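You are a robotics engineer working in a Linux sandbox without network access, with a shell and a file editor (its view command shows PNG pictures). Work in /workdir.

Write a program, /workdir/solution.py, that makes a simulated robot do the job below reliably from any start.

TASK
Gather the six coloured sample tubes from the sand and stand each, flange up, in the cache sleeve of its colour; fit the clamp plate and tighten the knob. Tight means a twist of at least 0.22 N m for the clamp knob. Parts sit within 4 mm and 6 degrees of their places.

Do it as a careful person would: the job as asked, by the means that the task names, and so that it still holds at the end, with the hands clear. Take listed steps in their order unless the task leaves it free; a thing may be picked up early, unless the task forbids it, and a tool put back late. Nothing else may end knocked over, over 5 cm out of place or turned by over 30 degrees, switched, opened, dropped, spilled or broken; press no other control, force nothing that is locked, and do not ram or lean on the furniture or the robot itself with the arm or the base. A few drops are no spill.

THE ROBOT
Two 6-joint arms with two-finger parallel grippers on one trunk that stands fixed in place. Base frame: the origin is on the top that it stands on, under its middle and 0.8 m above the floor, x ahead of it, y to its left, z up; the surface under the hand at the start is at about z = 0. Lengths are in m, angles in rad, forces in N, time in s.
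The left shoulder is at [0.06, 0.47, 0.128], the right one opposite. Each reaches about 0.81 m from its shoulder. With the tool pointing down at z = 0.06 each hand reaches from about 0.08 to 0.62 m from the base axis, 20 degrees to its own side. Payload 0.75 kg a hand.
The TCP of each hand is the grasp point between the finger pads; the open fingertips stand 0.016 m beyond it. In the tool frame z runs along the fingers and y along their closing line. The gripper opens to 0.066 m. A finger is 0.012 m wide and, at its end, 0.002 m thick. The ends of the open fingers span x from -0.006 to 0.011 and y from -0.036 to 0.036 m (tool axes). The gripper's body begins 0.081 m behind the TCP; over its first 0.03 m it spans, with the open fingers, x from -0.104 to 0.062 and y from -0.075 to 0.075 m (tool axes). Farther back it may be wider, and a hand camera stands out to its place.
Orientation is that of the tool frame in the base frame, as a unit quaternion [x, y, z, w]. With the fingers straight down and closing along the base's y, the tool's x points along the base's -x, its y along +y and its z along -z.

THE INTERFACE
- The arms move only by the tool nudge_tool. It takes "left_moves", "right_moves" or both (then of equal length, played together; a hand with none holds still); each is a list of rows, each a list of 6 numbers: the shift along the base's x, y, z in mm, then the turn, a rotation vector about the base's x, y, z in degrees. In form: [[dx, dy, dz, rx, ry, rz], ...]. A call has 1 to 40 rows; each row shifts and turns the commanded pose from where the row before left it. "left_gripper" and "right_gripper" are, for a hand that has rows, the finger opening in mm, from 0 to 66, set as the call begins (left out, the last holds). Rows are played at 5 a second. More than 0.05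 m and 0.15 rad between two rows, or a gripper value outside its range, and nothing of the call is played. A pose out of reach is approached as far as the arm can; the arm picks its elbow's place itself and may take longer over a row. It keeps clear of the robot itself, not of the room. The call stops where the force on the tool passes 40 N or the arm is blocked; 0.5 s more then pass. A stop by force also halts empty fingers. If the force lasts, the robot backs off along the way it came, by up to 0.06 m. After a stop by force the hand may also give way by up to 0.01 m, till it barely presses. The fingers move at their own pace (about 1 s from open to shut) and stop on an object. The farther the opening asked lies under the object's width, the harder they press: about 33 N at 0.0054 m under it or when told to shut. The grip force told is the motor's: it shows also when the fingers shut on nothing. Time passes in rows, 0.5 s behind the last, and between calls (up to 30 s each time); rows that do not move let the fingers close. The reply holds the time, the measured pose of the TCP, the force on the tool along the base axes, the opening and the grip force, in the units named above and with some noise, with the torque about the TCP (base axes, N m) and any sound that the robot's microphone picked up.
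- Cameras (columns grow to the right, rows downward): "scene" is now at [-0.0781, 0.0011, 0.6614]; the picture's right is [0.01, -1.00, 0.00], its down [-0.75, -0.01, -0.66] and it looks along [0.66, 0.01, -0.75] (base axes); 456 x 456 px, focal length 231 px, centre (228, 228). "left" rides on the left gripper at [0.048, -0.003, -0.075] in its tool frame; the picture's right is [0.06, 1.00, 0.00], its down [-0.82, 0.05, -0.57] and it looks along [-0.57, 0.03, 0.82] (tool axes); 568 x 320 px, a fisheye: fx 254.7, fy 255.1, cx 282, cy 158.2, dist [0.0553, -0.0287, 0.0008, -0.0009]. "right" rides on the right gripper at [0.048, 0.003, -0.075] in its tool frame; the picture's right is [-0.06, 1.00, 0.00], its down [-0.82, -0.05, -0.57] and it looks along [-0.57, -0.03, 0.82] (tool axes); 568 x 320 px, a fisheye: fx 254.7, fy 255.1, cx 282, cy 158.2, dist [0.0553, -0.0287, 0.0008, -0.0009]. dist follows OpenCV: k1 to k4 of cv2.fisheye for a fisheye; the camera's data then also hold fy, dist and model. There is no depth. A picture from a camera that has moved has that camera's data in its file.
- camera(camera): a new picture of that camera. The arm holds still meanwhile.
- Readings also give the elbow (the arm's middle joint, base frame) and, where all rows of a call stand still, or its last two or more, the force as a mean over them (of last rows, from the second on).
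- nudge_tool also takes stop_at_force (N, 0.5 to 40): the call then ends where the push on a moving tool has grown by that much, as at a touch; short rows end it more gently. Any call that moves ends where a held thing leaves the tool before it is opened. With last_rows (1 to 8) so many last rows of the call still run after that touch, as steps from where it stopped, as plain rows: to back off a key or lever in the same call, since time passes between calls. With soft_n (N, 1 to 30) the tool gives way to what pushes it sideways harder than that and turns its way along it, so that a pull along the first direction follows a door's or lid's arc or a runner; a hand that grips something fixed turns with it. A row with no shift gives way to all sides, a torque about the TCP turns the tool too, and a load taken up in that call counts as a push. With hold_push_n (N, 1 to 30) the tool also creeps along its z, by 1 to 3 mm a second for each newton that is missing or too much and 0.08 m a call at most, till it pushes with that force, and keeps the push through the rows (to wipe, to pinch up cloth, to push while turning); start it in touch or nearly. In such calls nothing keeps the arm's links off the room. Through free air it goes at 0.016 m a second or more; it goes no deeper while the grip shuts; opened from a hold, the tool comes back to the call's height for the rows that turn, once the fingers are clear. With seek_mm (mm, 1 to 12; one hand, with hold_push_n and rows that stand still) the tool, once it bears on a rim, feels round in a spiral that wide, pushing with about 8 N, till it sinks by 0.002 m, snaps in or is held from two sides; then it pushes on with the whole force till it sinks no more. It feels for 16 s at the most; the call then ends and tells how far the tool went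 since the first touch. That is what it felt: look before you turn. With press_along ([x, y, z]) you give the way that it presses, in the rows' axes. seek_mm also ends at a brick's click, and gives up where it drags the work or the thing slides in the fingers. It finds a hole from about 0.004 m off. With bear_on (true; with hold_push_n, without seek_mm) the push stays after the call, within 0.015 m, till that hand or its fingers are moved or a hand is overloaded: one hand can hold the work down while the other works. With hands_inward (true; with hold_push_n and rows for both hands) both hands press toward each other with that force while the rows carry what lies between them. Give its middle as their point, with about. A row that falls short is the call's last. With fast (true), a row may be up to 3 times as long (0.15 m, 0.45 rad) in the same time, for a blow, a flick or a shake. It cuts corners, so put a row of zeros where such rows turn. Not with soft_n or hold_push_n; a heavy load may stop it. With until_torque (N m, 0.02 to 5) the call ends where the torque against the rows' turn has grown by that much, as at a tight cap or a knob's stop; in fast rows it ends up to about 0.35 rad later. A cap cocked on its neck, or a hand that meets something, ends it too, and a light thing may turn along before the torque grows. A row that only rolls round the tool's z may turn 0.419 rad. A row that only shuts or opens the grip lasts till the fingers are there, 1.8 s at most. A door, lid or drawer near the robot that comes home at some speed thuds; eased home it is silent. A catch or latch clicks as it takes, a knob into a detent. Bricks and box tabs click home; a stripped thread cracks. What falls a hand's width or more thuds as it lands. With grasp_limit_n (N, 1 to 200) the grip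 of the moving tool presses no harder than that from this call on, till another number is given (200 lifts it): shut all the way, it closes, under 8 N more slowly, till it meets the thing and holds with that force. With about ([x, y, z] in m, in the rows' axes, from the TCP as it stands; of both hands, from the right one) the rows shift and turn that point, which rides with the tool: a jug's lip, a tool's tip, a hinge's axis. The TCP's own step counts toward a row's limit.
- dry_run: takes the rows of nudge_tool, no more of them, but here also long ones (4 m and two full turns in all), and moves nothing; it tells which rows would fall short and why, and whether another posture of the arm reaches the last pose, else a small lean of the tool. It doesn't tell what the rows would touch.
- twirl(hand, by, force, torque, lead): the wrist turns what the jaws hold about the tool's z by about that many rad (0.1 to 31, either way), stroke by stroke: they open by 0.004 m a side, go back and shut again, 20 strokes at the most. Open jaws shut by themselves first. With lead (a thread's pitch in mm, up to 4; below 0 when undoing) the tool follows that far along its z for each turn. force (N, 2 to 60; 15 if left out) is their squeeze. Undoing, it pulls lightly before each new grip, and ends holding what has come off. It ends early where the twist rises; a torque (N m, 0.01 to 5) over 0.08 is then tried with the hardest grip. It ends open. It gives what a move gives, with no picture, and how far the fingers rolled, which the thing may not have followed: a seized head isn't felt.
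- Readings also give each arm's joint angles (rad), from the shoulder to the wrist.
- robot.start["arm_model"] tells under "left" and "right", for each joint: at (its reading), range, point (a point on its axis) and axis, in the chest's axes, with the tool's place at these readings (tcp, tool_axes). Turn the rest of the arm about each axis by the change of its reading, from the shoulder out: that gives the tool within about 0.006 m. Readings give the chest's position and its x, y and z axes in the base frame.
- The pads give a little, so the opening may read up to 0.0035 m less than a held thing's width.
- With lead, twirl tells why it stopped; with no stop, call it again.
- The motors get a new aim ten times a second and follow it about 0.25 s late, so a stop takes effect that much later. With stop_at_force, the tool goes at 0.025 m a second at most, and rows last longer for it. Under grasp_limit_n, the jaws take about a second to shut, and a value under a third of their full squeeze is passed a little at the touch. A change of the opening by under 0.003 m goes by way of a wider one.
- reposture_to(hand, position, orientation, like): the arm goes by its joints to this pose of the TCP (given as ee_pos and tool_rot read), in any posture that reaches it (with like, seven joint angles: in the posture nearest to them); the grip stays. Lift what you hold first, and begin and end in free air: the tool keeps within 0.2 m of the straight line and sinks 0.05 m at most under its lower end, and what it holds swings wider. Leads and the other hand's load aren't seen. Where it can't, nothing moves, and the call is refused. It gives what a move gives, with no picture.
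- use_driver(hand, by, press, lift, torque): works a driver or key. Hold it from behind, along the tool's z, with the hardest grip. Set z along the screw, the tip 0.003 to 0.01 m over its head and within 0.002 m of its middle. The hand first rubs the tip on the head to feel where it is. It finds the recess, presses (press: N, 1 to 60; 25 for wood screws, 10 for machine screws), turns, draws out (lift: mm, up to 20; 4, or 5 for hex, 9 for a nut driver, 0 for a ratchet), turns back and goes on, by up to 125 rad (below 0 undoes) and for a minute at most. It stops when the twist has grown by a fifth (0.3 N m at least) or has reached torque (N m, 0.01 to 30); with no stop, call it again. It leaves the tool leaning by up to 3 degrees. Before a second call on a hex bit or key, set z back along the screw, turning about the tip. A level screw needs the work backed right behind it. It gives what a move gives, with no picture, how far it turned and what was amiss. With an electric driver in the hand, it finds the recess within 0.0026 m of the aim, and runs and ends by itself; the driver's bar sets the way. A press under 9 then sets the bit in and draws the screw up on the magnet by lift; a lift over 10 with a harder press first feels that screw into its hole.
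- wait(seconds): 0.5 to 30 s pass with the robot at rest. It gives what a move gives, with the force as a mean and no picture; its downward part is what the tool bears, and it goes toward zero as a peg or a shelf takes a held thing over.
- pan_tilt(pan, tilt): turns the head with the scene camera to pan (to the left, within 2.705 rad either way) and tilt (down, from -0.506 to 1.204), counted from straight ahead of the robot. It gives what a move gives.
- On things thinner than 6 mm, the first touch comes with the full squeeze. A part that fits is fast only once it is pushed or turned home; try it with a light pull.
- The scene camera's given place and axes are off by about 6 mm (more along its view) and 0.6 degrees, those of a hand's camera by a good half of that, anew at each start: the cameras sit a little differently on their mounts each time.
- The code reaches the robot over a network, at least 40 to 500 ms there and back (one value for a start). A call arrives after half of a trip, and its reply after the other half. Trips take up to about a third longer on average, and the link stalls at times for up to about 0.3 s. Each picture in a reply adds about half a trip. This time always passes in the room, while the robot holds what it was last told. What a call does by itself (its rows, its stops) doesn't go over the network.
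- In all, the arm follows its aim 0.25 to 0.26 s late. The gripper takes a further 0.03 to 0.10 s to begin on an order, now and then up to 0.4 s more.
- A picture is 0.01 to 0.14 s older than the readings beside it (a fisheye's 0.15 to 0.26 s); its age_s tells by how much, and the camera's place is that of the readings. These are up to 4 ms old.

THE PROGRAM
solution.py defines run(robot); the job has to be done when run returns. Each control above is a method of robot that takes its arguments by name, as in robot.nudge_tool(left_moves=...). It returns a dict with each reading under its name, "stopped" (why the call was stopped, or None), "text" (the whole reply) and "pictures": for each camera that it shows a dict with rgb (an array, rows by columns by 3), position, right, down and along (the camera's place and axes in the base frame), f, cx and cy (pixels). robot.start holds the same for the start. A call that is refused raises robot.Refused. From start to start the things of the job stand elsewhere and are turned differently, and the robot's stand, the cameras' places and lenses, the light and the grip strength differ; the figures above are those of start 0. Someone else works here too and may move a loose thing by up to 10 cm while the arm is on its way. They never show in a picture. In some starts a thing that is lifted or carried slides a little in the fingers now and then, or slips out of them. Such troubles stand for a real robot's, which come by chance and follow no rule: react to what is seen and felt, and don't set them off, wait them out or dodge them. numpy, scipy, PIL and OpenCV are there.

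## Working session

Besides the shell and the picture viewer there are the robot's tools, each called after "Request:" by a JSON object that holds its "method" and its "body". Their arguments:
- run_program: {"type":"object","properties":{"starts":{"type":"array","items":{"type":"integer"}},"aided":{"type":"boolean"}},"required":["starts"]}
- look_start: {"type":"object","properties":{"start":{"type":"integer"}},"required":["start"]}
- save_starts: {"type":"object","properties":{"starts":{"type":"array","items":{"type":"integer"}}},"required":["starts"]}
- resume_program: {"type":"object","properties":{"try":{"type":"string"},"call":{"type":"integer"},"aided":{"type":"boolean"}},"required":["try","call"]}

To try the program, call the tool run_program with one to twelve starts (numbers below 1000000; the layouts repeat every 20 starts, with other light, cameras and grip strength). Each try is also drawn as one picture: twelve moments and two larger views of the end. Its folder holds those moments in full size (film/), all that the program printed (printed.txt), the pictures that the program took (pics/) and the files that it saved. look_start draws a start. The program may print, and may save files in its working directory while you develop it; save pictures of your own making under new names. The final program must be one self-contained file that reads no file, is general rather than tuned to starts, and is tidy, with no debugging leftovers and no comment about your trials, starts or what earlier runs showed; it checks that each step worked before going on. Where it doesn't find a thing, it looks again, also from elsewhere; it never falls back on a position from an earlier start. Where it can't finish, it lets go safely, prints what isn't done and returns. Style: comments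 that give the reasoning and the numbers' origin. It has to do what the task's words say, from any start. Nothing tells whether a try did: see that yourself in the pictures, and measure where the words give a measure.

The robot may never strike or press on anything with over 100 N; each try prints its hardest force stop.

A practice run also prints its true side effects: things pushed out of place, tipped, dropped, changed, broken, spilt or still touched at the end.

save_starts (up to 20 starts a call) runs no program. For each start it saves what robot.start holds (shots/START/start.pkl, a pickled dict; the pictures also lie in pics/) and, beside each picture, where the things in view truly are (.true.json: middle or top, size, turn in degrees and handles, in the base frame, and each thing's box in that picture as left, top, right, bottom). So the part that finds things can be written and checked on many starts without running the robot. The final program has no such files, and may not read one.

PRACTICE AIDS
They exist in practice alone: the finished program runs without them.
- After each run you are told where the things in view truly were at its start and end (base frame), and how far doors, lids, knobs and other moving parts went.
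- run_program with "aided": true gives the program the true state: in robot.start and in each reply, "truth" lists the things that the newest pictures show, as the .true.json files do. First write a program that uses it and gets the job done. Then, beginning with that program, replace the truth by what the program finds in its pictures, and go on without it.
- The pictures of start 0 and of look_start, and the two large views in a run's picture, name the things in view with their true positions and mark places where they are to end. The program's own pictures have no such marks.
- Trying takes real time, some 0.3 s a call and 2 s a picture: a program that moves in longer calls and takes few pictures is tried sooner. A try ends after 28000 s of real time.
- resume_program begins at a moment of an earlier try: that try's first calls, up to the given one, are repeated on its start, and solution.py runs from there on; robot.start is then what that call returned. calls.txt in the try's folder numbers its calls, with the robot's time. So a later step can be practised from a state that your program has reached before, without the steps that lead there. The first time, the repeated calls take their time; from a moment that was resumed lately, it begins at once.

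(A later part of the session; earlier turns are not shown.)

Request:
{"method": "run_program", "body": {"starts": [0,1,2,3,5,7,9,12], "aided": true}}

```text
start 0: the program ran to its end; ended at 1340 s after 422 calls; force stops 0; side effects: pebble was pushed out of place; crumb was pushed out of place; crumb was pushed out of place; picture: runs/023_start0/film.png
truly, at the start (base frame, m): red sample tube middle [0.262, -0.039, 0.016], turned 0.0 degrees; yellow sample tube middle [0.464, -0.33, 0.016], turned 72.0 degrees; green sample tube middle [0.28, 0.184, 0.016], turned -168.0 degrees; blue sample tube middle [0.419, -0.215, 0.016], turned 84.0 degrees; orange sample tube middle [0.369, -0.079, 0.016], turned 36.0 degrees; purple sample tube middle [0.456, 0.32, 0.016], turned -66.0 degrees; clamp plate middle [0.459, 0.182, 0.054], turned -90.0 degrees; clamp knob middle [0.377, 0.102, 0.042], turned -90.0 degrees; crust crumb middle [0.304, -0.079, 0.004], turned 0.0 degrees; crust crumb middle [0.316, 0.143, 0.004], turned -83.0 degrees; crust crumb middle [0.338, 0.157, 0.004], turned -90.0 degrees; crust crumb middle [0.334, -0.152, 0.004], turned 28.0 degrees; crust crumb middle [0.251, 0.198, 0.004], turned -1.0 degrees; crust crumb middle [0.309, 0.233, 0.004], turned 4.0 degrees; crust crumb middle [0.255, 0.152, 0.003], turned -69.0 degrees; crust crumb middle [0.353, 0.211, 0.004], turned -29.0 degrees
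truly, at the end (base frame, m): red sample tube middle [0.399, 0.016, 0.128], turned 95.0 degrees; yellow sample tube middle [0.488, -0.036, 0.128], turned -180.0 degrees; green sample tube middle [0.518, 0.015, 0.128], turned 6.0 degrees; blue sample tube middle [0.488, 0.067, 0.128], turned -109.0 degrees; orange sample tube middle [0.428, -0.037, 0.128], turned -119.0 degrees; purple sample tube middle [0.429, 0.066, 0.128], turned 0.0 degrees; clamp plate middle [0.459, 0.015, 0.235], turned -99.0 degrees; clamp knob middle [0.459, 0.015, 0.265], turned -135.0 degrees; tube cap middle [0.284, -0.548, 0.195], turned -80.0 degrees; near front castor brake middle [0.346, 0.486, 0.115], turned to -0.0 degrees (shut 0.0, open 22.0); tube cap middle [0.284, -0.614, 0.195], turned -105.0 degrees; near front castor fork middle [0.399, 0.525, 0.117], turned to 0.0 degrees (shut 0.0, open 360.0); pebble middle [0.267, 0.393, 0.004], turned -64.0 degrees; pebble middle [0.289, 0.408, 0.008], turned -62.0 degrees; pebble middle [0.27, 0.427, 0.006], turned -56.0 degrees; sample tube middle [0.284, -0.548, 0.103], turned -80.0 degrees
truly, parts that move: near front castor brake turns from 0 (shut) to 22 (open) degrees: -0 at the start, -0 to -0 on the way, -0 at the end; near front castor fork turns from 0 (shut) to 360 (open) degrees: 0 at the start, 0 to 0 on the way, 0 at the end; near front castor wheel turns from 0 (shut) to 360 (open) degrees: -0 at the start, -0 to -0 on the way, -0 at the end
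Looking again, since the left arm did not get there: the thing left the tool.
Looking again, since the right arm did not get there: the thing left the tool.
Looking again, since the orange is not where it was.
Looking again, since the blue is not where it was.
Looking again, since the left arm did not get there: the thing left the tool.
Looking again, since no hand can take the plate.
Looking again, since no hand can take the plate.
Looking again, since no hand can take the plate.
Looking again, since no hand can take the plate.
Done: the tubes stand in their sleeves, the plate is on, the knob took about 0.01 N m.

start 1: the program ran to its end; ended at 1360 s after 415 calls; force stops 0; side effects: crumb was pushed out of place; picture: runs/023_start1/film.png
truly, at the start (base frame, m): red sample tube middle [0.212, -0.089, 0.016], turned 0.0 degrees; yellow sample tube middle [0.414, -0.38, 0.016], turned 72.0 degrees; green sample tube middle [0.23, 0.134, 0.016], turned -168.0 degrees; blue sample tube middle [0.369, -0.265, 0.016], turned 84.0 degrees; orange sample tube middle [0.319, -0.129, 0.016], turned 36.0 degrees; purple sample tube middle [0.406, 0.27, 0.016], turned -66.0 degrees; clamp plate middle [0.409, 0.132, 0.054], turned -90.0 degrees; clamp knob middle [0.327, 0.052, 0.042], turned -90.0 degrees; crust crumb middle [0.339, 0.113, 0.003], turned 42.0 degrees; sample cache middle [0.399, 0.021, 0.134], turned -90.0 degrees; crust crumb middle [0.303, 0.161, 0.004], turned -29.0 degrees; crust crumb middle [0.288, 0.107, 0.004], turned -90.0 degrees; crust crumb middle [0.266, 0.093, 0.004], turned -83.0 degrees; crust crumb middle [0.259, 0.183, 0.004], turned 4.0 degrees; crust crumb middle [0.254, -0.129, 0.004], turned 0.0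 degrees; crust crumb middle [0.303, 0.233, 0.002], turned 10.0 degrees
truly, at the end (base frame, m): red sample tube middle [0.349, -0.034, 0.128], turned 71.0 degrees; yellow sample tube middle [0.438, -0.087, 0.128], turned -151.0 degrees; green sample tube middle [0.469, -0.035, 0.128], turned -44.0 degrees; blue sample tube middle [0.438, 0.016, 0.128], turned -60.0 degrees; orange sample tube middle [0.379, -0.086, 0.128], turned 75.0 degrees; purple sample tube middle [0.367, 0.201, 0.015], turned -29.0 degrees; clamp plate middle [0.409, 0.131, 0.054], turned -91.0 degrees; clamp knob middle [0.327, 0.052, 0.042], turned -90.0 degrees; near front castor brake middle [0.296, 0.436, 0.115], turned to -0.0 degrees (shut 0.0, open 22.0); near front castor fork middle [0.349, 0.475, 0.117], turned to 0.0 degrees (shut 0.0, open 360.0); near front castor wheel middle [0.324, 0.456, 0.06], turned to -0.0 degrees (shut 0.0, open 360.0); tube cap middle [0.234, -0.598, 0.195], turned -80.0 degrees; speckled stone middle [0.279, 0.381, 0.017], turned -60.0 degrees; pebble middle [0.239, 0.358, 0.008], turned -62.0 degrees; pebble middle [0.26, 0.359, 0.006], turned -55.0 degrees; crust crumb middle [0.266, 0.319, 0.004], turned -15.0 degrees
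truly, parts that move: near front castor brake turns from 0 (shut) to 22 (open) degrees: -0 at the start, -0 to -0 on the way, -0 at the end; near front castor fork turns from 0 (shut) to 360 (open) degrees: 0 at the start, 0 to 0 on the way, 0 at the end; near front castor wheel turns from 0 (shut) to 360 (open) degrees: -0 at the start, -0 to -0 on the way, -0 at the end
Looking again, since the red slipped out of the fingers.
Looking again, since the left arm did not get there: stopped in row 10 (left hand): the held thing left the tool; the commanded pose is now the measured one.
Looking again, since the red slipped out of the fingers.
Looking again, since the left arm did not get there: the thing left the tool.
Looking again, since the green is not where it was.
Looking again, since the green slipped out of the fingers.
Looking again, since no hand can take the purple.
Looking again, since the green slipped out of the fingers.
Looking again, since no hand can take the purple.
Looking again, since no hand can take the purple.
Looking again, since the blue is not where it was.
Looking again, since the left arm did not get there: the thing left the tool.
Looking again, since no hand can take the purple.
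Looking again, since the purple is not where it was.
Looking again, since the blue is not where it was.
Looking again, since the purple is not where it was.
Looking again, since the purple is not where it was.
Looking again, since no hand can take the purple.
Looking again, since no hand can take the purple.
Looking again, since no hand can take the purple.
Looking again, since no hand can take the purple.
Not done: the purple tube is not in its place; the plate is not in its place; the knob is not in its place; the knob is not tight.

start 2: the program ran to its end; ended at 1439 s after 410 calls; force stops 0; side effects: none; picture: runs/023_start2/film.png
truly, at the start (base frame, m): red sample tube middle [0.262, -0.089, 0.016], turned 0.0 degrees; yellow sample tube middle [0.464, -0.38, 0.016], turned 72.0 degrees; green sample tube middle [0.28, 0.134, 0.016], turned -168.0 degrees; blue sample tube middle [0.419, -0.265, 0.016], turned 84.0 degrees; orange sample tube middle [0.369, -0.129, 0.016], turned 36.0 degrees; purple sample tube middle [0.456, 0.27, 0.016], turned -66.0 degrees; clamp plate middle [0.459, 0.132, 0.054], turned -90.0 degrees; clamp knob middle [0.377, 0.052, 0.042], turned -90.0 degrees; crust crumb middle [0.304, -0.129, 0.004], turned 0.0 degrees; crust crumb middle [0.307, -0.085, 0.004], turned -38.0 degrees; crust crumb middle [0.334, -0.202, 0.004], turned 28.0 degrees; crust crumb middle [0.377, -0.21, 0.003], turned 70.0 degrees; crust crumb middle [0.269, -0.213, 0.004], turned -37.0 degrees; crust crumb middle [0.314, -0.238, 0.003], turned 82.0 degrees; crust crumb middle [0.304, -0.253, 0.003], turned 88.0 degrees; sample cache middle [0.45, 0.021, 0.134], turned -90.0 degrees
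truly, at the end (base frame, m): red sample tube middle [0.399, -0.034, 0.128], turned 71.0 degrees; yellow sample tube middle [0.489, -0.087, 0.128], turned 171.0 degrees; green sample tube middle [0.519, -0.035, 0.128], turned 10.0 degrees; blue sample tube middle [0.488, 0.017, 0.128], turned -29.0 degrees; orange sample tube middle [0.43, -0.088, 0.128], turned 169.0 degrees; purple sample tube middle [0.429, 0.016, 0.128], turned 17.0 degrees; clamp plate middle [0.458, -0.035, 0.235], turned -151.0 degrees; clamp knob middle [0.459, -0.035, 0.265], turned -70.0 degrees; near front castor brake middle [0.346, 0.436, 0.115], turned to -0.0 degrees (shut 0.0, open 22.0); near front castor fork middle [0.399, 0.475, 0.117], turned to 0.0 degrees (shut 0.0, open 360.0); tube cap middle [0.284, -0.598, 0.195], turned -80.0 degrees; near front castor wheel middle [0.374, 0.456, 0.06], turned to -0.0 degrees (shut 0.0, open 360.0); speckled stone middle [0.329, 0.381, 0.017], turned -60.0 degrees; crust crumb middle [0.269, -0.213, 0.004], turned -37.0 degrees; pebble middle [0.372, 0.362, 0.004], turned -57.0 degrees; crust crumb middle [0.403, 0.333, 0.004], turned 0.0 degrees
truly, parts that move: near front castor brake turns from 0 (shut) to 22 (open) degrees: -0 at the start, -0 to -0 on the way, -0 at the end; near front castor fork turns from 0 (shut) to 360 (open) degrees: 0 at the start, 0 to 0 on the way, 0 at the end; near front castor wheel turns from 0 (shut) to 360 (open) degrees: -0 at the start, -0 to -0 on the way, -0 at the end
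Looking again, since the plate slipped out of the fingers.
Looking again, since the knob slipped out of the fingers.
Looking again, since no hand can take the knob.
Looking again, since no hand can take the knob.
Looking again, since no hand can take the knob.
Looking again, since no hand can take the knob.
Looking again, since no hand can take the knob.
Looking again, since no hand can take the knob.
Looking again, since no hand can take the knob.
Looking again, since no hand can take the knob.
Looking again, since no hand can take the knob.
Looking again, since no hand can take the knob.
Looking again, since no hand can take the knob.
Looking again, since no hand can take the knob.
Looking again, since no hand can take the knob.
Done: the tubes stand in their sleeves, the plate is on, the knob took about 0.01 N m.

start 3: the program ran to its end; ended at 1109 s after 360 calls; force stops 0; side effects: pebble was pushed out of place; crumb was pushed out of place; picture: runs/023_start3/film.png
truly, at the start (base frame, m): red sample tube middle [0.262, -0.039, 0.016], turned 0.0 degrees; yellow sample tube middle [0.464, -0.33, 0.016], turned 72.0 degrees; green sample tube middle [0.28, 0.184, 0.016], turned -168.0 degrees; blue sample tube middle [0.419, -0.215, 0.016], turned 84.0 degrees; orange sample tube middle [0.369, -0.079, 0.016], turned 36.0 degrees; purple sample tube middle [0.456, 0.32, 0.016], turned -66.0 degrees; clamp plate middle [0.459, 0.182, 0.054], turned -90.0 degrees; clamp knob middle [0.377, 0.102, 0.042], turned -90.0 degrees; crust crumb middle [0.309, 0.232, 0.004], turned 4.0 degrees; crust crumb middle [0.251, 0.197, 0.004], turned -1.0 degrees; crust crumb middle [0.316, 0.143, 0.004], turned -83.0 degrees; crust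 crumb middle [0.338, 0.157, 0.004], turned -90.0 degrees; crust crumb middle [0.353, 0.21, 0.004], turned -29.0 degrees; crust crumb middle [0.255, 0.152, 0.003], turned -69.0 degrees; crust crumb middle [0.322, 0.27, 0.003], turned 74.0 degrees; crust crumb middle [0.389, 0.162, 0.003], turned 42.0 degrees
truly, at the end (base frame, m): red sample tube middle [0.399, 0.016, 0.128], turned 82.0 degrees; yellow sample tube middle [0.488, -0.037, 0.128], turned -179.0 degrees; green sample tube middle [0.518, 0.015, 0.128], turned -3.0 degrees; blue sample tube middle [0.489, 0.066, 0.128], turned 8.0 degrees; orange sample tube middle [0.646, -0.106, 0.016], turned -102.0 degrees; purple sample tube middle [0.428, 0.067, 0.128], turned -26.0 degrees; clamp plate middle [0.459, 0.182, 0.054], turned -90.0 degrees; clamp knob middle [0.377, 0.102, 0.042], turned -90.0 degrees; tube cap middle [0.284, -0.548, 0.195], turned -80.0 degrees; near front castor brake middle [0.346, 0.486, 0.115], turned to -0.0 degrees (shut 0.0, open 22.0); near front castor fork middle [0.399, 0.525, 0.117], turned to 0.0 degrees (shut 0.0, open 360.0); pebble middle [0.267, 0.393, 0.004], turned -64.0 degrees; tube cap middle [0.284, -0.614, 0.195], turned -105.0 degrees; pebble middle [0.289, 0.407, 0.008], turned -62.0 degrees; sample tube middle [0.284, -0.548, 0.103], turned -80.0 degrees; pebble middle [0.27, 0.427, 0.006], turned -56.0 degrees
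truly, parts that move: near front castor brake turns from 0 (shut) to 22 (open) degrees: -0 at the start, -0 to -0 on the way, -0 at the end; near front castor fork turns from 0 (shut) to 360 (open) degrees: 0 at the start, 0 to 0 on the way, 0 at the end; near front castor wheel turns from 0 (shut) to 360 (open) degrees: -0 at the start, -0 to -0 on the way, -0 at the end
Looking again, since the green slipped out of the fingers.
Looking again, since the green is not where it was.
Looking again, since the right arm did not get there: the thing left the tool.
Looking again, since the purple slipped out of the fingers.
Looking again, since the blue is not where it was.
Looking again, since no hand can take the orange.
Looking again, since no hand can take the orange.
Looking again, since no hand can take the orange.
Looking again, since no hand can take the orange.
Looking again, since no hand can take the orange.
Looking again, since no hand can take the orange.
Looking again, since no hand can take the orange.
Looking again, since no hand can take the orange.
Looking again, since no hand can take the orange.
Looking again, since no hand can take the orange.
Looking again, since no hand can take the orange.
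Looking again, since no hand can take the orange.
Looking again, since no hand can take the orange.
Looking again, since no hand can take the orange.
Looking again, since no hand can take the orange.
Looking again, since no hand can take the orange.
Not done: the orange tube is not in its place; the plate is not in its place; the knob is not in its place; the knob is not tight.

start 5: the program ran to its end; ended at 1485 s after 468 calls; force stops 0; side effects: none; picture: runs/023_start5/film.png
truly, at the start (base frame, m): red sample tube middle [0.262, -0.089, 0.016], turned 0.0 degrees; yellow sample tube middle [0.464, -0.38, 0.016], turned 72.0 degrees; green sample tube middle [0.28, 0.134, 0.016], turned -168.0 degrees; blue sample tube middle [0.419, -0.265, 0.016], turned 84.0 degrees; orange sample tube middle [0.369, -0.129, 0.016], turned 36.0 degrees; purple sample tube middle [0.456, 0.27, 0.016], turned -66.0 degrees; clamp plate middle [0.459, 0.132, 0.054], turned -90.0 degrees; clamp knob middle [0.377, 0.052, 0.042], turned -90.0 degrees; crust crumb middle [0.353, 0.16, 0.004], turned -29.0 degrees; crust crumb middle [0.309, 0.182, 0.004], turned 4.0 degrees; crust crumb middle [0.338, 0.107, 0.004], turned -90.0 degrees; crust crumb middle [0.316, 0.093, 0.004], turned -83.0 degrees; crust crumb middle [0.251, 0.147, 0.004], turned -1.0 degrees; crust crumb middle [0.322, 0.22, 0.003], turned 74.0 degrees; crust crumb middle [0.255, 0.102, 0.003], turned -69.0 degrees; crust crumb middle [0.353, 0.233, 0.002], turned 10.0 degrees
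truly, at the end (base frame, m): red sample tube middle [0.399, -0.034, 0.128], turned 157.0 degrees; yellow sample tube middle [0.489, -0.088, 0.128], turned 177.0 degrees; green sample tube middle [0.518, -0.036, 0.128], turned -164.0 degrees; blue sample tube middle [0.488, 0.016, 0.128], turned -20.0 degrees; orange sample tube middle [0.43, -0.087, 0.128], turned -116.0 degrees; purple sample tube middle [0.428, 0.016, 0.128], turned -24.0 degrees; clamp plate middle [0.459, -0.036, 0.235], turned -179.0 degrees; clamp knob middle [0.459, -0.035, 0.265], turned -175.0 degrees; near front castor brake middle [0.346, 0.436, 0.115], turned to -0.0 degrees (shut 0.0, open 22.0); near front castor fork middle [0.399, 0.475, 0.117], turned to 0.0 degrees (shut 0.0, open 360.0); tube cap middle [0.284, -0.598, 0.195], turned -80.0 degrees; near front castor wheel middle [0.374, 0.456, 0.06], turned to -0.0 degrees (shut 0.0, open 360.0); pebble middle [0.267, 0.343, 0.004], turned -64.0 degrees; pebble middle [0.289, 0.357, 0.008], turned -62.0 degrees; pebble middle [0.27, 0.377, 0.006], turned -56.0 degrees; speckled stone middle [0.329, 0.381, 0.017], turned -60.0 degrees
truly, parts that move: near front castor brake turns from 0 (shut) to 22 (open) degrees: -0 at the start, -0 to -0 on the way, -0 at the end; near front castor fork turns from 0 (shut) to 360 (open) degrees: 0 at the start, 0 to 0 on the way, 0 at the end; near front castor wheel turns from 0 (shut) to 360 (open) degrees: -0 at the start, -0 to -0 on the way, -0 at the end
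Looking again, since the left arm did not get there: the thing left the tool.
Looking again, since the red is not where it was.
Looking again, since the green is not where it was.
Looking again, since the green is not where it was.
Looking again, since the purple slipped out of the fingers.
Looking again, since the yellow is not where it was.
Looking again, since the orange is not where it was.
Looking again, since the orange is not where it was.
Looking again, since the right arm did not get there: the thing left the tool.
Looking again, since the blue is not where it was.
Looking again, since no hand can take the blue.
Looking again, since the left arm did not get there: the thing left the tool.
Looking again, since the left arm did not get there: the thing left the tool.
Done: the tubes stand in their sleeves, the plate is on, the knob took about 0.01 N m.

start 7: the program ran to its end; ended at 1220 s after 347 calls; force stops 0; side effects: none; picture: runs/023_start7/film.png
truly, at the start (base frame, m): red sample tube middle [0.212, -0.089, 0.016], turned 0.0 degrees; yellow sample tube middle [0.414, -0.38, 0.016], turned 72.0 degrees; green sample tube middle [0.23, 0.134, 0.016], turned -168.0 degrees; blue sample tube middle [0.369, -0.265, 0.016], turned 84.0 degrees; orange sample tube middle [0.319, -0.129, 0.016], turned 36.0 degrees; purple sample tube middle [0.406, 0.27, 0.016], turned -66.0 degrees; clamp plate middle [0.409, 0.132, 0.054], turned -90.0 degrees; clamp knob middle [0.327, 0.052, 0.042], turned -90.0 degrees; crust crumb middle [0.303, 0.16, 0.004], turned -29.0 degrees; crust crumb middle [0.288, 0.107, 0.004], turned -90.0 degrees; crust crumb middle [0.259, 0.182, 0.004], turned 4.0 degrees; crust crumb middle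 [0.339, 0.112, 0.003], turned 42.0 degrees; crust crumb middle [0.272, 0.22, 0.003], turned 74.0 degrees; crust crumb middle [0.303, 0.233, 0.002], turned 10.0 degrees; crust crumb middle [0.266, 0.093, 0.004], turned -83.0 degrees; crust crumb middle [0.266, 0.262, 0.004], turned -1.0 degrees
truly, at the end (base frame, m): red sample tube middle [0.349, -0.034, 0.128], turned 93.0 degrees; yellow sample tube middle [0.414, -0.38, 0.016], turned 72.0 degrees; green sample tube middle [0.585, -0.077, 0.016], turned -165.0 degrees; blue sample tube middle [0.438, 0.017, 0.128], turned -30.0 degrees; orange sample tube middle [0.378, -0.087, 0.128], turned 109.0 degrees; purple sample tube middle [0.378, 0.017, 0.128], turned -20.0 degrees; clamp plate middle [0.409, 0.132, 0.054], turned -90.0 degrees; clamp knob middle [0.327, 0.052, 0.042], turned -90.0 degrees; near front castor brake middle [0.296, 0.436, 0.115], turned to -0.0 degrees (shut 0.0, open 22.0); near front castor fork middle [0.349, 0.475, 0.117], turned to 0.0 degrees (shut 0.0, open 360.0); near front castor wheel middle [0.324, 0.456, 0.06], turned to -0.0 degrees (shut 0.0, open 360.0); tube cap middle [0.234, -0.598, 0.195], turned -80.0 degrees; speckled stone middle [0.279, 0.381, 0.017], turned -60.0 degrees; pebble middle [0.239, 0.357, 0.008], turned -62.0 degrees; pebble middle [0.217, 0.343, 0.004], turned -64.0 degrees; pebble middle [0.22, 0.377, 0.006], turned -56.0 degrees
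truly, parts that move: near front castor brake turns from 0 (shut) to 22 (open) degrees: -0 at the start, -0 to -0 on the way, -0 at the end; near front castor fork turns from 0 (shut) to 360 (open) degrees: 0 at the start, 0 to 0 on the way, 0 at the end; near front castor wheel turns from 0 (shut) to 360 (open) degrees: -0 at the start, -0 to -0 on the way, -0 at the end
Looking again, since the orange is not where it was.
Looking again, since the left arm did not get there: the thing left the tool.
Looking again, since the left arm did not get there: the thing left the tool.
Looking again, since no hand can take the green.
Looking again, since no hand can take the green.
Looking again, since the blue slipped out of the fingers.
Looking again, since no hand can take the green.
Looking again, since no hand can take the green.
Looking again, since no hand can take the green.
Looking again, since no hand can take the green.
Looking again, since no hand can take the green.
Looking again, since no hand can take the green.
Looking again, since no hand can take the green.
Looking again, since no hand can take the green.
Looking again, since no hand can take the green.
Looking again, since no hand can take the green.
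Looking again, since no hand can take the green.
Looking again, since no hand can take the green.
Looking again, since no hand can take the green.
Looking again, since no hand can take the green.
Looking again, since no hand can take the green.
Not done: the green tube is not in its place; the yellow tube is not in its place; the plate is not in its place; the knob is not in its place; the knob is not tight.

start 9: the program ran to its end; ended at 1489 s after 392 calls; force stops 1, the hardest at 47 N; side effects: crumb was pushed out of place; picture: runs/023_start9/film.png
truly, at the start (base frame, m): red sample tube middle [0.212, -0.089, 0.016], turned 0.0 degrees; yellow sample tube middle [0.414, -0.38, 0.016], turned 72.0 degrees; green sample tube middle [0.23, 0.134, 0.016], turned -168.0 degrees; blue sample tube middle [0.369, -0.265, 0.016], turned 84.0 degrees; orange sample tube middle [0.319, -0.129, 0.016], turned 36.0 degrees; purple sample tube middle [0.406, 0.27, 0.016], turned -66.0 degrees; clamp plate middle [0.409, 0.132, 0.054], turned -90.0 degrees; clamp knob middle [0.327, 0.052, 0.042], turned -90.0 degrees; crust crumb middle [0.339, 0.112, 0.003], turned 42.0 degrees; crust crumb middle [0.303, 0.16, 0.004], turned -29.0 degrees; crust crumb middle [0.288, 0.107, 0.004], turned -90.0 degrees; sample cache middle [0.4, 0.021, 0.134], turned -90.0 degrees; crust crumb middle [0.266, 0.093, 0.004], turned -83.0 degrees; crust crumb middle [0.259, 0.182, 0.004], turned 4.0 degrees; crust crumb middle [0.272, 0.22, 0.003], turned 74.0 degrees; crust crumb middle [0.303, 0.233, 0.002], turned 10.0 degrees
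truly, at the end (base frame, m): red sample tube middle [0.349, -0.034, 0.128], turned 85.0 degrees; orange sample tube middle [0.38, -0.087, 0.128], turned 30.0 degrees; purple sample tube middle [0.379, 0.016, 0.128], turned 43.0 degrees; clamp plate middle [0.41, -0.036, 0.235], turned -84.0 degrees; clamp knob middle [0.378, 0.017, 0.241], turned 156.0 degrees; near front castor brake middle [0.296, 0.436, 0.115], turned to -0.0 degrees (shut 0.0, open 22.0); blue tube rack middle [0.23, -0.565, 0.019], turned -90.0 degrees; sample tube middle [0.234, -0.598, 0.103], turned -80.0 degrees; crust crumb middle [0.314, -0.312, 0.003], turned -87.0 degrees; near front castor fork middle [0.349, 0.475, 0.117], turned to -0.1 degrees (shut 0.0, open 360.0); crust crumb middle [0.335, -0.291, 0.001], turned 26.0 degrees; near front castor wheel middle [0.324, 0.456, 0.06], turned to -0.0 degrees (shut 0.0, open 360.0); crust crumb middle [0.284, -0.202, 0.004], turned 28.0 degrees; speckled stone middle [0.279, 0.381, 0.017], turned -60.0 degrees; tube cap middle [0.234, -0.664, 0.195], turned -105.0 degrees; pebble middle [0.239, 0.357, 0.008], turned -62.0 degrees
truly, parts that move: near front castor brake turns from 0 (shut) to 22 (open) degrees: -0 at the start, -0 to -0 on the way, -0 at the end; near front castor fork turns from 0 (shut) to 360 (open) degrees: 0 at the start, -0.1 to 0 on the way, -0.1 at the end; near front castor wheel turns from 0 (shut) to 360 (open) degrees: -0 at the start, -0 to -0 on the way, -0 at the end
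Looking again, since the yellow is not where it was.
Looking again, since the red is not where it was.
Looking again, since the right arm did not get there: the thing left the tool.
Looking again, since the knob slipped out of the fingers.
Looking again, since no room to grasp the knob.
Looking again, since no hand can take the knob.
Looking again, since no hand can take the knob.
Looking again, since the knob is not where it was.
Looking again, since no room to grasp the knob.
Looking again, since the knob is not where it was.
Looking again, since the knob is not where it was.
Looking again, since the left arm did not get there: stopped in row 16 (left hand): the force on the tool passed its limit at 47 N (the readings are from after the stop); the commanded pose is now the measured one.
Looking again, since the knob is not where it was.
Looking again, since the right arm did not get there: None.
Looking again, since reposture_to was refused: it found no way there; nothing moved.
Looking again, since reposture_to was refused: it found no way there; nothing moved.
Looking again, since reposture_to was refused: it found no way there; nothing moved.
Looking again, since reposture_to was refused: it found no way there; nothing moved.
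Looking again, since reposture_to was refused: it found no way there; nothing moved.
Looking again, since reposture_to was refused: it found no way there; nothing moved.
Looking again, since reposture_to was refused: it found no way there; nothing moved.
At the end, reposture_to was refused: it found no way there; nothing moved.
Not done: the knob is not in its place; the knob is not tight.

start 12: the program ran to its end; ended at 1039 s after 359 calls; force stops 0; side effects: none; picture: runs/023_start12/film.png
truly, at the start (base frame, m): red sample tube middle [0.262, -0.089, 0.016], turned 0.0 degrees; yellow sample tube middle [0.464, -0.38, 0.016], turned 72.0 degrees; green sample tube middle [0.28, 0.134, 0.016], turned -168.0 degrees; blue sample tube middle [0.419, -0.265, 0.016], turned 84.0 degrees; orange sample tube middle [0.369, -0.129, 0.016], turned 36.0 degrees; purple sample tube middle [0.456, 0.27, 0.016], turned -66.0 degrees; clamp plate middle [0.459, 0.132, 0.054], turned -90.0 degrees; clamp knob middle [0.377, 0.052, 0.042], turned -90.0 degrees; crust crumb middle [0.304, -0.129, 0.004], turned 0.0 degrees; crust crumb middle [0.307, -0.085, 0.004], turned -38.0 degrees; crust crumb middle [0.334, -0.202, 0.004], turned 28.0 degrees; crust crumb middle [0.269, -0.213, 0.004], turned -37.0 degrees; crust crumb middle [0.377, -0.21, 0.003], turned 70.0 degrees; crust crumb middle [0.314, -0.238, 0.003], turned 82.0 degrees; crust crumb middle [0.305, -0.253, 0.003], turned 88.0 degrees; crust crumb middle [0.255, 0.102, 0.003], turned -69.0 degrees
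truly, at the end (base frame, m): red sample tube middle [0.4, -0.034, 0.128], turned 71.0 degrees; yellow sample tube middle [0.49, -0.087, 0.128], turned -165.0 degrees; green sample tube middle [0.518, -0.036, 0.128], turned 22.0 degrees; blue sample tube middle [0.488, 0.017, 0.128], turned 130.0 degrees; orange sample tube middle [0.429, -0.088, 0.128], turned -179.0 degrees; purple sample tube middle [0.428, 0.017, 0.128], turned -1.0 degrees; clamp plate middle [0.46, -0.035, 0.235], turned -83.0 degrees; clamp knob middle [0.459, -0.035, 0.265], turned -129.0 degrees; near front castor brake middle [0.346, 0.436, 0.115], turned to -0.0 degrees (shut 0.0, open 22.0); near front castor fork middle [0.399, 0.475, 0.117], turned to 0.0 degrees (shut 0.0, open 360.0); tube cap middle [0.284, -0.598, 0.195], turned -80.0 degrees; near front castor wheel middle [0.374, 0.456, 0.06], turned to -0.0 degrees (shut 0.0, open 360.0); pebble middle [0.267, 0.343, 0.004], turned -64.0 degrees; pebble middle [0.289, 0.358, 0.008], turned -62.0 degrees; speckled stone middle [0.329, 0.381, 0.017], turned -60.0 degrees; pebble middle [0.27, 0.377, 0.006], turned -56.0 degrees
truly, parts that move: near front castor brake turns from 0 (shut) to 22 (open) degrees: -0 at the start, -0 to -0 on the way, -0 at the end; near front castor fork turns from 0 (shut) to 360 (open) degrees: 0 at the start, 0 to 0 on the way, 0 at the end; near front castor wheel turns from 0 (shut) to 360 (open) degrees: -0 at the start, -0 to -0 on the way, -0 at the end
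Looking again, since the green is not where it was.
Looking again, since the green slipped out of the fingers.
Looking again, since the blue slipped out of the fingers.
Looking again, since the blue is not where it was.
Looking again, since the blue slipped out of the fingers.
Looking again, since the knob slipped out of the fingers.
Done: the tubes stand in their sleeves, the plate is on, the knob took about 0.01 N m.
```

```bash
cd /workdir; cat > dev/ev.sh <<'E'
# events: injections, troubles, the last find before each fetch
awk '/INJECT|TROUBLE|>> lay|leave/{print} /\] find/{last=$0; n++} />> fetch/{if (n>2 || lost) print "   ", n, last; n=0; lost=0} />> locate/{lost=1}' /workdir/runs/$1/dbg.txt | sed 's/ cpu[0-9]*//; s/  */ /g; s/truth off/t/; s/\[ /[/g; s/\. / /g; s/\.\]/]/g; s/TROUBLE/!/; s/ [0-9]* \[(.*//; s/ [0-9]*s\]/]/; s/ True.*//; s/: the thing left the tool//' | cut -c1-${2:-120} | awk '{k=$0; sub(/^ *[0-9]* *\[[0-9]*\] (find [0-9]*)?/,"",k); print}' 
E
for s in 0 1; do echo == $s; bash dev/ev.sh 023_start$s; done
```

```text
== 0
 8 [49] find 49 knob 0.62 at [376 101 41] lean 0 t [-0.7 -1.3 -1.4] tilt 0 yaw -90.0
[67] leave yellow
[88] leave green
[98] INJECT drop purple middle [454 178 154] in cache [45 216 86] lean 46
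[101] ! the left arm did not get there
 4 [111] find 111 purple 0.66 at [436 131 66] lean 98 t [-0.5 -0.8 -2.6] tilt 83 yaw -29.0
[131] leave red
[141] INJECT drop orange middle [452 -251 153] in cache [-74 -214 104] lean 60
[144] ! the right arm did not get there
[152] INJECT move orange [-44 -76 0]
 3 [152] find 152 orange 0.71 at [461 -277 15] lean 86 t [-1.9 -1.7 -1.2] tilt 93 yaw 62.0
[154] ! the orange is not where it was
 2 [162] find 162 orange 0.68 at [462 -276 17] lean 87 t [-0.9 -1.4 0.6] tilt 93 yaw 62.0
[164] ! the blue is not where it was
[179] >> lay ['right']
 4 [189] find 189 blue 0.77 at [252 -37 15] lean 87 t [-1.5 -3.6 -1.3] tilt 93 yaw 18.0
[198] >> lay ['left']
 3 [207] find 207 purple 0.67 at [459 318 16] lean 87 t [-1.9 -2.6 -0 ] tilt 93 yaw 113.0
[228] leave purple
[248] leave orange
[272] leave blue
[288] INJECT drop plate middle [507 217 238] in cache [51 203 228] lean 15
[291] ! the left arm did not get there
 14 [323] find 323 plate 0.71 at [552 194 14] lean 168 t [-4.7 -1.5 -12.3] tilt 12 yaw -101.0
[328] ! no hand can take the plate
 1 [334] find 334 plate 0.79 at [551 193 13] lean 168 t [-5.8 -1.7 -12.9] tilt 12 yaw -101.0
[339] ! no hand can take the plate
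 1 [345] find 345 plate 0.79 at [552 191 13] lean 167 t [-5.1 -4 -13.2] tilt 12 yaw -101.0
[350] ! no hand can take the plate
 1 [356] find 356 plate 0.76 at [552 193 11] lean 167 t [-4.7 -2.2 -14.9] tilt 12 yaw -101.0
[360] ! no hand can take the plate
 4 [374] find 374 plate 0.69 at [557 191 23] lean 13 t [-0 -4 -3.1] tilt 12 yaw -101.0
[399] leave plate
[421] leave knob
== 1
 8 [48] find 48 knob 0.68 at [324 55 42] lean 0 t [-3.4 2.8 -0.3] tilt 0 yaw -90.0
[56] ! the red slipped out of the fingers
 3 [64] find 64 red 0.72 at [198 -101 16] lean 87 t [-5.4 2.1 -0.4] tilt 93 yaw -2.0
[73] ! the left arm did not get there: stopped in row 10 (left hand): the held thing left the tool; the commanded pose i
 4 [83] find 83 green 0.74 at [274 138 16] lean 87 t [-5.3 -1.5 0 ] tilt 93 yaw 157.0
[102] leave orange
[124] leave yellow
[133] ! the red slipped out of the fingers
 3 [140] find 140 red 0.73 at [204 -107 16] lean 87 t [-5.6 3.2 0.1] tilt 93 yaw -2.0
[158] leave red
[169] INJECT drop purple middle [382 182 127] in cache [40 272 78] lean 59
[172] ! the left arm did not get there
 4 [181] find 181 purple 0.7 at [361 201 16] lean 87 t [-6.3 0.2 1.2] tilt 93 yaw -29.0
[183] ! the green is not where it was
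[196] INJECT drop green middle [258 144 75] in cache [-152 81 70] lean 86
[199] ! the green slipped out of the fingers
 3 [206] find 206 green 0.71 at [279 142 16] lean 87 t [-3.1 0.3 -0.2] tilt 93 yaw 170.0
[206] ! no hand can take the purple
 1 [213] find 213 purple 0.69 at [361 202 15] lean 86 t [-6.1 1.3 -0 ] tilt 93 yaw -29.0
[227] INJECT drop green middle [465 -35 254] in cache [61 5 156] lean 3
[235] ! the green slipped out of the fingers
 3 [243] find 243 green 0.76 at [464 -37 128] lean 0 t [-4.9 -1.9 -0.1] tilt 180 yaw -44.0
[243] ! no hand can take the purple
 1 [250] find 250 purple 0.64 at [359 201 14] lean 87 t [-7.9 0.1 -0.6] tilt 93 yaw -29.0
[250] ! no hand can take the purple
 1 [256] find 256 purple 0.68 at [364 204 15] lean 87 t [-2.8 3 -0.2] tilt 93 yaw -29.0
[264] >> lay ['right']
[271] INJECT move blue [47 22 0]
 3 [271] find 271 blue 0.76 at [205 -85 17] lean 86 t [-4.6 0.9 1.3] tilt 93 yaw -180.0
[274] ! the blue is not where it was
 2 [281] find 281 blue 0.77 at [205 -84 16] lean 86 t [-4.6 2.2 -0.1] tilt 93 yaw -180.0
[294] INJECT drop blue middle [210 -94 265] in cache [-121 -125 255] lean 85
[297] ! the left arm did not get there
 4 [306] find 306 blue 0.73 at [209 -125 17] lean 86 t [-3.9 4.1 -0.4] tilt 94 yaw -84.0
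[306] ! no hand can take the purple
[312] INJECT move purple [-87 73 0]
 1 [312] find 312 purple 0.68 at [363 200 15] lean 87 t [-3.9 -1 -0.4] tilt 93 yaw -29.0
[314] ! the purple is not where it was
 3 [323] find 323 purple 0.58 at [364 201 16] lean 87 t [-3.4 0.3 1.2] tilt 93 yaw -29.0
[331] >> lay ['right']
[339] INJECT move blue [54 31 0]
 3 [339] find 339 blue 0.71 at [206 -84 18] lean 86 t [-5.7 0.9 1.6] tilt 93 yaw 177.0
[342] ! the blue is not where it was
[349] INJECT move purple [-127 57 0]
 2 [349] find 349 blue 0.65 at [207 -85 18] lean 86 t [-4.6 0.2 2 ] tilt 93 yaw 177.0
[351] ! the purple is not where it was
 2 [358] find 358 purple 0.56 at [360 203 16] lean 87 t [-7 1.8 0.6] tilt 93 yaw -29.0
[378] leave blue
[378] INJECT move purple [-62 2 0]
[381] ! the purple is not where it was
 3 [391] find 391 purple 0.6 at [362 202 16] lean 87 t [-4.7 0.8 1 ] tilt 93 yaw -29.0
[391] ! no hand can take the purple
 1 [398] find 398 purple 0.66 at [361 200 16] lean 87 t [-6.3 -0.9 0.6] tilt 93 yaw -29.0
[398] ! no hand can take the purple
 2 [406] find 406 purple 0.64 at [365 203 15] lean 87 t [-2.3 1.6 0.4] tilt 93 yaw -29.0
[406] ! no hand can take the purple
 1 [413] find 413 purple 0.52 at [360 200 15] lean 87 t [-7 -0.7 -0.1] tilt 93 yaw -29.0
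[413] ! no hand can take the purple
```

```bash
cd /workdir; for s in 2 3 5 7 9 12; do echo == $s; bash dev/ev.sh 023_start$s 110 | grep -v "leave\|INJECT move\|no hand can" | awk '{k=$4 $9 $10; if ($3=="find" && $5==pn && c++>1) next; if ($3=="find") {if ($5!=pn) c=0; pn=$5}; print}' | grep -v "^ [89] \[[45][0-9]\] find.*knob"; done
```

```text
== 2
 10 [53] find 53 knob 0.69 at [378 50 41] lean 1 t [1.5 -1.9 -1.3] tilt 0 yaw -90.0
[119] INJECT drop yellow middle [491 -88 171] in cache [31 -50 74] lean 0
[176] >> lay ['right']
 3 [184] find 184 blue 0.71 at [257 -88 18] lean 86 t [0.1 -4.5 1.5] tilt 93 yaw 180.0
[227] INJECT drop plate middle [461 -36 278] in cache [-0 2 268] lean 1
[231] ! the plate slipped out of the fingers
 3 [239] find 239 plate 0.8 at [461 -37 235] lean 0 t [3.1 -2.4 0.1] tilt 0 yaw -151.0
[246] INJECT drop knob middle [382 51 97] in cache [-79 88 84] lean 1
[249] ! the knob slipped out of the fingers
 8 [270] find 270 knob 0.56 at [328 506 20] lean 90 t [-49.4 454.2 -22.3] tilt 0 yaw -90.0
 1 [277] find 277 knob 0.55 at [339 512 20] lean 90 t [-37.7 460.3 -22 ] tilt 0 yaw -90.0
 1 [284] find 284 knob 0.62 at [341 515 20] lean 90 t [-36.4 463.4 -21.8] tilt 0 yaw -90.0
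== 3
[58] INJECT drop green middle [272 184 38] in cache [-160 76 32] lean 87
[61] ! the green slipped out of the fingers
 3 [68] find 68 green 0.72 at [268 185 16] lean 87 t [-5.3 -1.4 0.1] tilt 93 yaw -168.0
[70] ! the green is not where it was
[110] INJECT drop orange middle [482 -77 261] in cache [9 -93 166] lean 10
[113] ! the right arm did not get there
 4 [123] find 123 orange 0.74 at [641 -103 14] lean 87 t [-4.7 3 -2.1] tilt 93 yaw -102.0
[174] ! the purple slipped out of the fingers
 3 [182] find 182 purple 0.69 at [452 319 15] lean 87 t [-5.2 1.3 0.2] tilt 93 yaw -66.0
[212] >> lay ['right']
 3 [220] find 220 blue 0.71 at [257 -37 18] lean 86 t [-4.6 -3.1 1.5] tilt 93 yaw 180.0
[223] ! the blue is not where it was
 3 [232] find 232 blue 0.8 at [258 -36 16] lean 86 t [-3.8 -1.6 0 ] tilt 93 yaw 180.0
 1 [239] find 239 orange 0.71 at [643 -103 13] lean 87 t [-2.9 3.2 -2.6] tilt 93 yaw -102.0
 1 [245] find 245 orange 0.62 at [640 -102 12] lean 87 t [-6.2 4.1 -4.5] tilt 93 yaw -102.0
 1 [273] find 273 orange 0.65 at [642 -101 12] lean 87 t [-3.9 5.2 -4.1] tilt 93 yaw -102.0
== 5
[60] INJECT drop green middle [333 -7 340] in cache [-35 -8 361] lean 103
[63] ! the left arm did not get there
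 5 [74] find 74 green 0.76 at [311 -60 38] lean 90 t [-1 1 -0.9] tilt 88 yaw 80.0
[76] ! the red is not where it was
[109] ! the green is not where it was
[117] ! the green is not where it was
 3 [127] find 127 green 0.59 at [312 -38 16] lean 87 t [-0.7 1.2 -0.3] tilt 93 yaw -143.0
[134] INJECT drop purple middle [452 274 56] in cache [85 348 50] lean 87
[137] ! the purple slipped out of the fingers
 3 [145] find 145 purple 0.65 at [453 268 15] lean 86 t [-2.3 2.9 -0.8] tilt 93 yaw -68.0
[187] INJECT drop green middle [517 -34 191] in cache [61 -0 93] lean 1
[196] ! the yellow is not where it was
[225] ! the orange is not where it was
[233] ! the orange is not where it was
[250] >> lay ['right']
[252] INJECT drop blue middle [549 -386 184] in cache [18 -328 123] lean 52
[255] ! the right arm did not get there
 4 [264] find 264 blue 0.67 at [603 -399 14] lean 86 t [-0.9 -0.7 -2 ] tilt 93 yaw 73.0
[266] ! the blue is not where it was
 2 [303] find 303 blue 0.69 at [604 -396 15] lean 87 t [-0.1 1.5 -0.7] tilt 93 yaw 73.0
[312] >> lay ['right']
 3 [320] find 320 blue 0.78 at [262 -86 16] lean 86 t [-1.5 -1.9 1.1] tilt 93 yaw 180.0
[358] INJECT drop plate middle [455 182 99] in cache [-1 216 89] lean 3
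[361] ! the left arm did not get there
 16 [396] find 396 plate 0.83 at [455 196 36] lean 25 t [-1.4 3 -3.9] tilt 25 yaw -75.0
[433] INJECT drop knob middle [366 -45 373] in cache [-91 -11 361] lean 4
[436] ! the left arm did not get there
 4 [445] find 445 knob 0.73 at [320 -118 11] lean 0 t [-1.3 0.6 -0.8] tilt 0 yaw 150.0
== 7
[52] ! the orange is not where it was
 3 [62] find 62 orange 0.69 at [316 -133 14] lean 87 t [-2.7 -4.2 -1.5] tilt 93 yaw 36.0
[72] INJECT drop green middle [459 24 250] in cache [122 84 185] lean 48
[75] ! the left arm did not get there
 4 [88] find 88 green 0.75 at [581 -84 15] lean 86 t [-4 -6.5 -0.7] tilt 93 yaw -165.0
[97] INJECT drop purple middle [388 4 267] in cache [-1 49 172] lean 11
[100] ! the left arm did not get there
 10 [126] find 126 purple 0.6 at [381 -27 123] lean 20 t [-0.9 -8.7 -1 ] tilt 158 yaw -28.0
 1 [196] find 196 green 0.77 at [584 -83 15] lean 86 t [-1.5 -6.2 -1.3] tilt 93 yaw -165.0
 1 [203] find 203 green 0.66 at [582 -84 15] lean 87 t [-2.5 -6.9 -0.6] tilt 93 yaw -165.0
[212] >> lay ['right']
 3 [219] find 219 blue 0.74 at [207 -90 16] lean 86 t [-3.7 -5.2 0.2] tilt 93 yaw 180.0
[237] INJECT drop blue middle [440 11 257] in cache [34 52 159] lean 1
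[245] ! the blue slipped out of the fingers
 3 [253] find 253 blue 0.53 at [438 15 127] lean 0 t [-0.5 -1.6 -0.7] tilt 180 yaw -30.0
 1 [260] find 260 green 0.66 at [582 -85 15] lean 87 t [-2.8 -8.1 -0.9] tilt 93 yaw -165.0
 2 [268] find 268 green 0.77 at [582 -84 15] lean 87 t [-3.4 -7.5 -1 ] tilt 93 yaw -165.0
 1 [275] find 275 green 0.68 at [583 -84 15] lean 87 t [-2.1 -6.7 -1.1] tilt 93 yaw -165.0
== 9
[52] ! the yellow is not where it was
[77] INJECT drop yellow middle [444 -87 179] in cache [31 -53 82] lean 1
[86] ! the red is not where it was
[99] INJECT drop red middle [217 -93 20] in cache [-197 40 12] lean 86
[169] INJECT drop orange middle [358 -238 290] in cache [18 -142 304] lean 98
[172] ! the right arm did not get there
 4 [182] find 182 orange 0.77 at [282 -236 15] lean 87 t [7.5 -1.8 0.2] tilt 93 yaw 115.0
[208] >> lay ['right']
 3 [217] find 217 blue 0.74 at [216 -93 16] lean 86 t [3.8 -5.2 0.1] tilt 93 yaw -179.0
[290] INJECT drop knob middle [411 -32 282] in cache [-3 3 270] lean 9
[293] ! the knob slipped out of the fingers
 4 [302] find 302 knob 0.67 at [382 16 239] lean 180 t [3.5 -1.5 -1.6] tilt 180 yaw 156.0
[304] ! no room to grasp the knob
 1 [316] find 316 knob 0.7 at [385 16 238] lean 180 t [7.1 -1.3 -3.4] tilt 180 yaw 156.0
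 1 [323] find 323 knob 0.67 at [380 16 236] lean 0 t [2.1 -1.5 -4.7] tilt 180 yaw 156.0
[325] ! the knob is not where it was
[335] ! no room to grasp the knob
[344] ! the knob is not where it was
[351] ! the knob is not where it was
[363] ! the left arm did not get there: stopped in row 16 (left hand): the force on the tool passed its limit 
[371] ! the knob is not where it was
[384] ! the right arm did not get there: None
[385] ! reposture_to was refused: it found no way there; nothing moved
[386] ! reposture_to was refused: it found no way there; nothing moved
[387] ! reposture_to was refused: it found no way there; nothing moved
[388] ! reposture_to was refused: it found no way there; nothing moved
[389] ! reposture_to was refused: it found no way there; nothing moved
[390] ! reposture_to was refused: it found no way there; nothing moved
[391] ! reposture_to was refused: it found no way there; nothing moved
[392] ! reposture_to was refused: it found no way there; nothing moved
== 12
[52] ! the green is not where it was
[65] INJECT drop green middle [272 140 70] in cache [-161 78 64] lean 86
[68] ! the green slipped out of the fingers
 3 [76] find 76 green 0.75 at [273 142 15] lean 87 t [-5.9 3.1 -0.8] tilt 93 yaw -168.0
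[116] INJECT drop orange middle [428 -82 191] in cache [-28 -52 93] lean 0
[195] >> lay ['right']
[201] ! the blue slipped out of the fingers
 4 [212] find 212 blue 0.69 at [294 -80 16] lean 86 t [-4.2 4.5 0.8] tilt 93 yaw -9.0
[214] ! the blue is not where it was
[228] >> lay ['right']
 3 [237] find 237 blue 0.75 at [261 -84 16] lean 86 t [-2.3 0.1 1.1] tilt 93 yaw -2.0
[248] INJECT drop blue middle [258 -78 48] in cache [-200 -142 40] lean 85
[251] ! the blue slipped out of the fingers
 3 [258] find 258 blue 0.77 at [258 -79 15] lean 87 t [-2.1 1.8 -0.7] tilt 93 yaw -3.0
[320] INJECT drop knob middle [374 59 99] in cache [-81 90 87] lean 1
[323] ! the knob slipped out of the fingers
 5 [334] find 334 knob 0.63 at [372 57 41] lean 0 t [-5.4 5.4 -1.3] tilt 0 yaw -90.0
```

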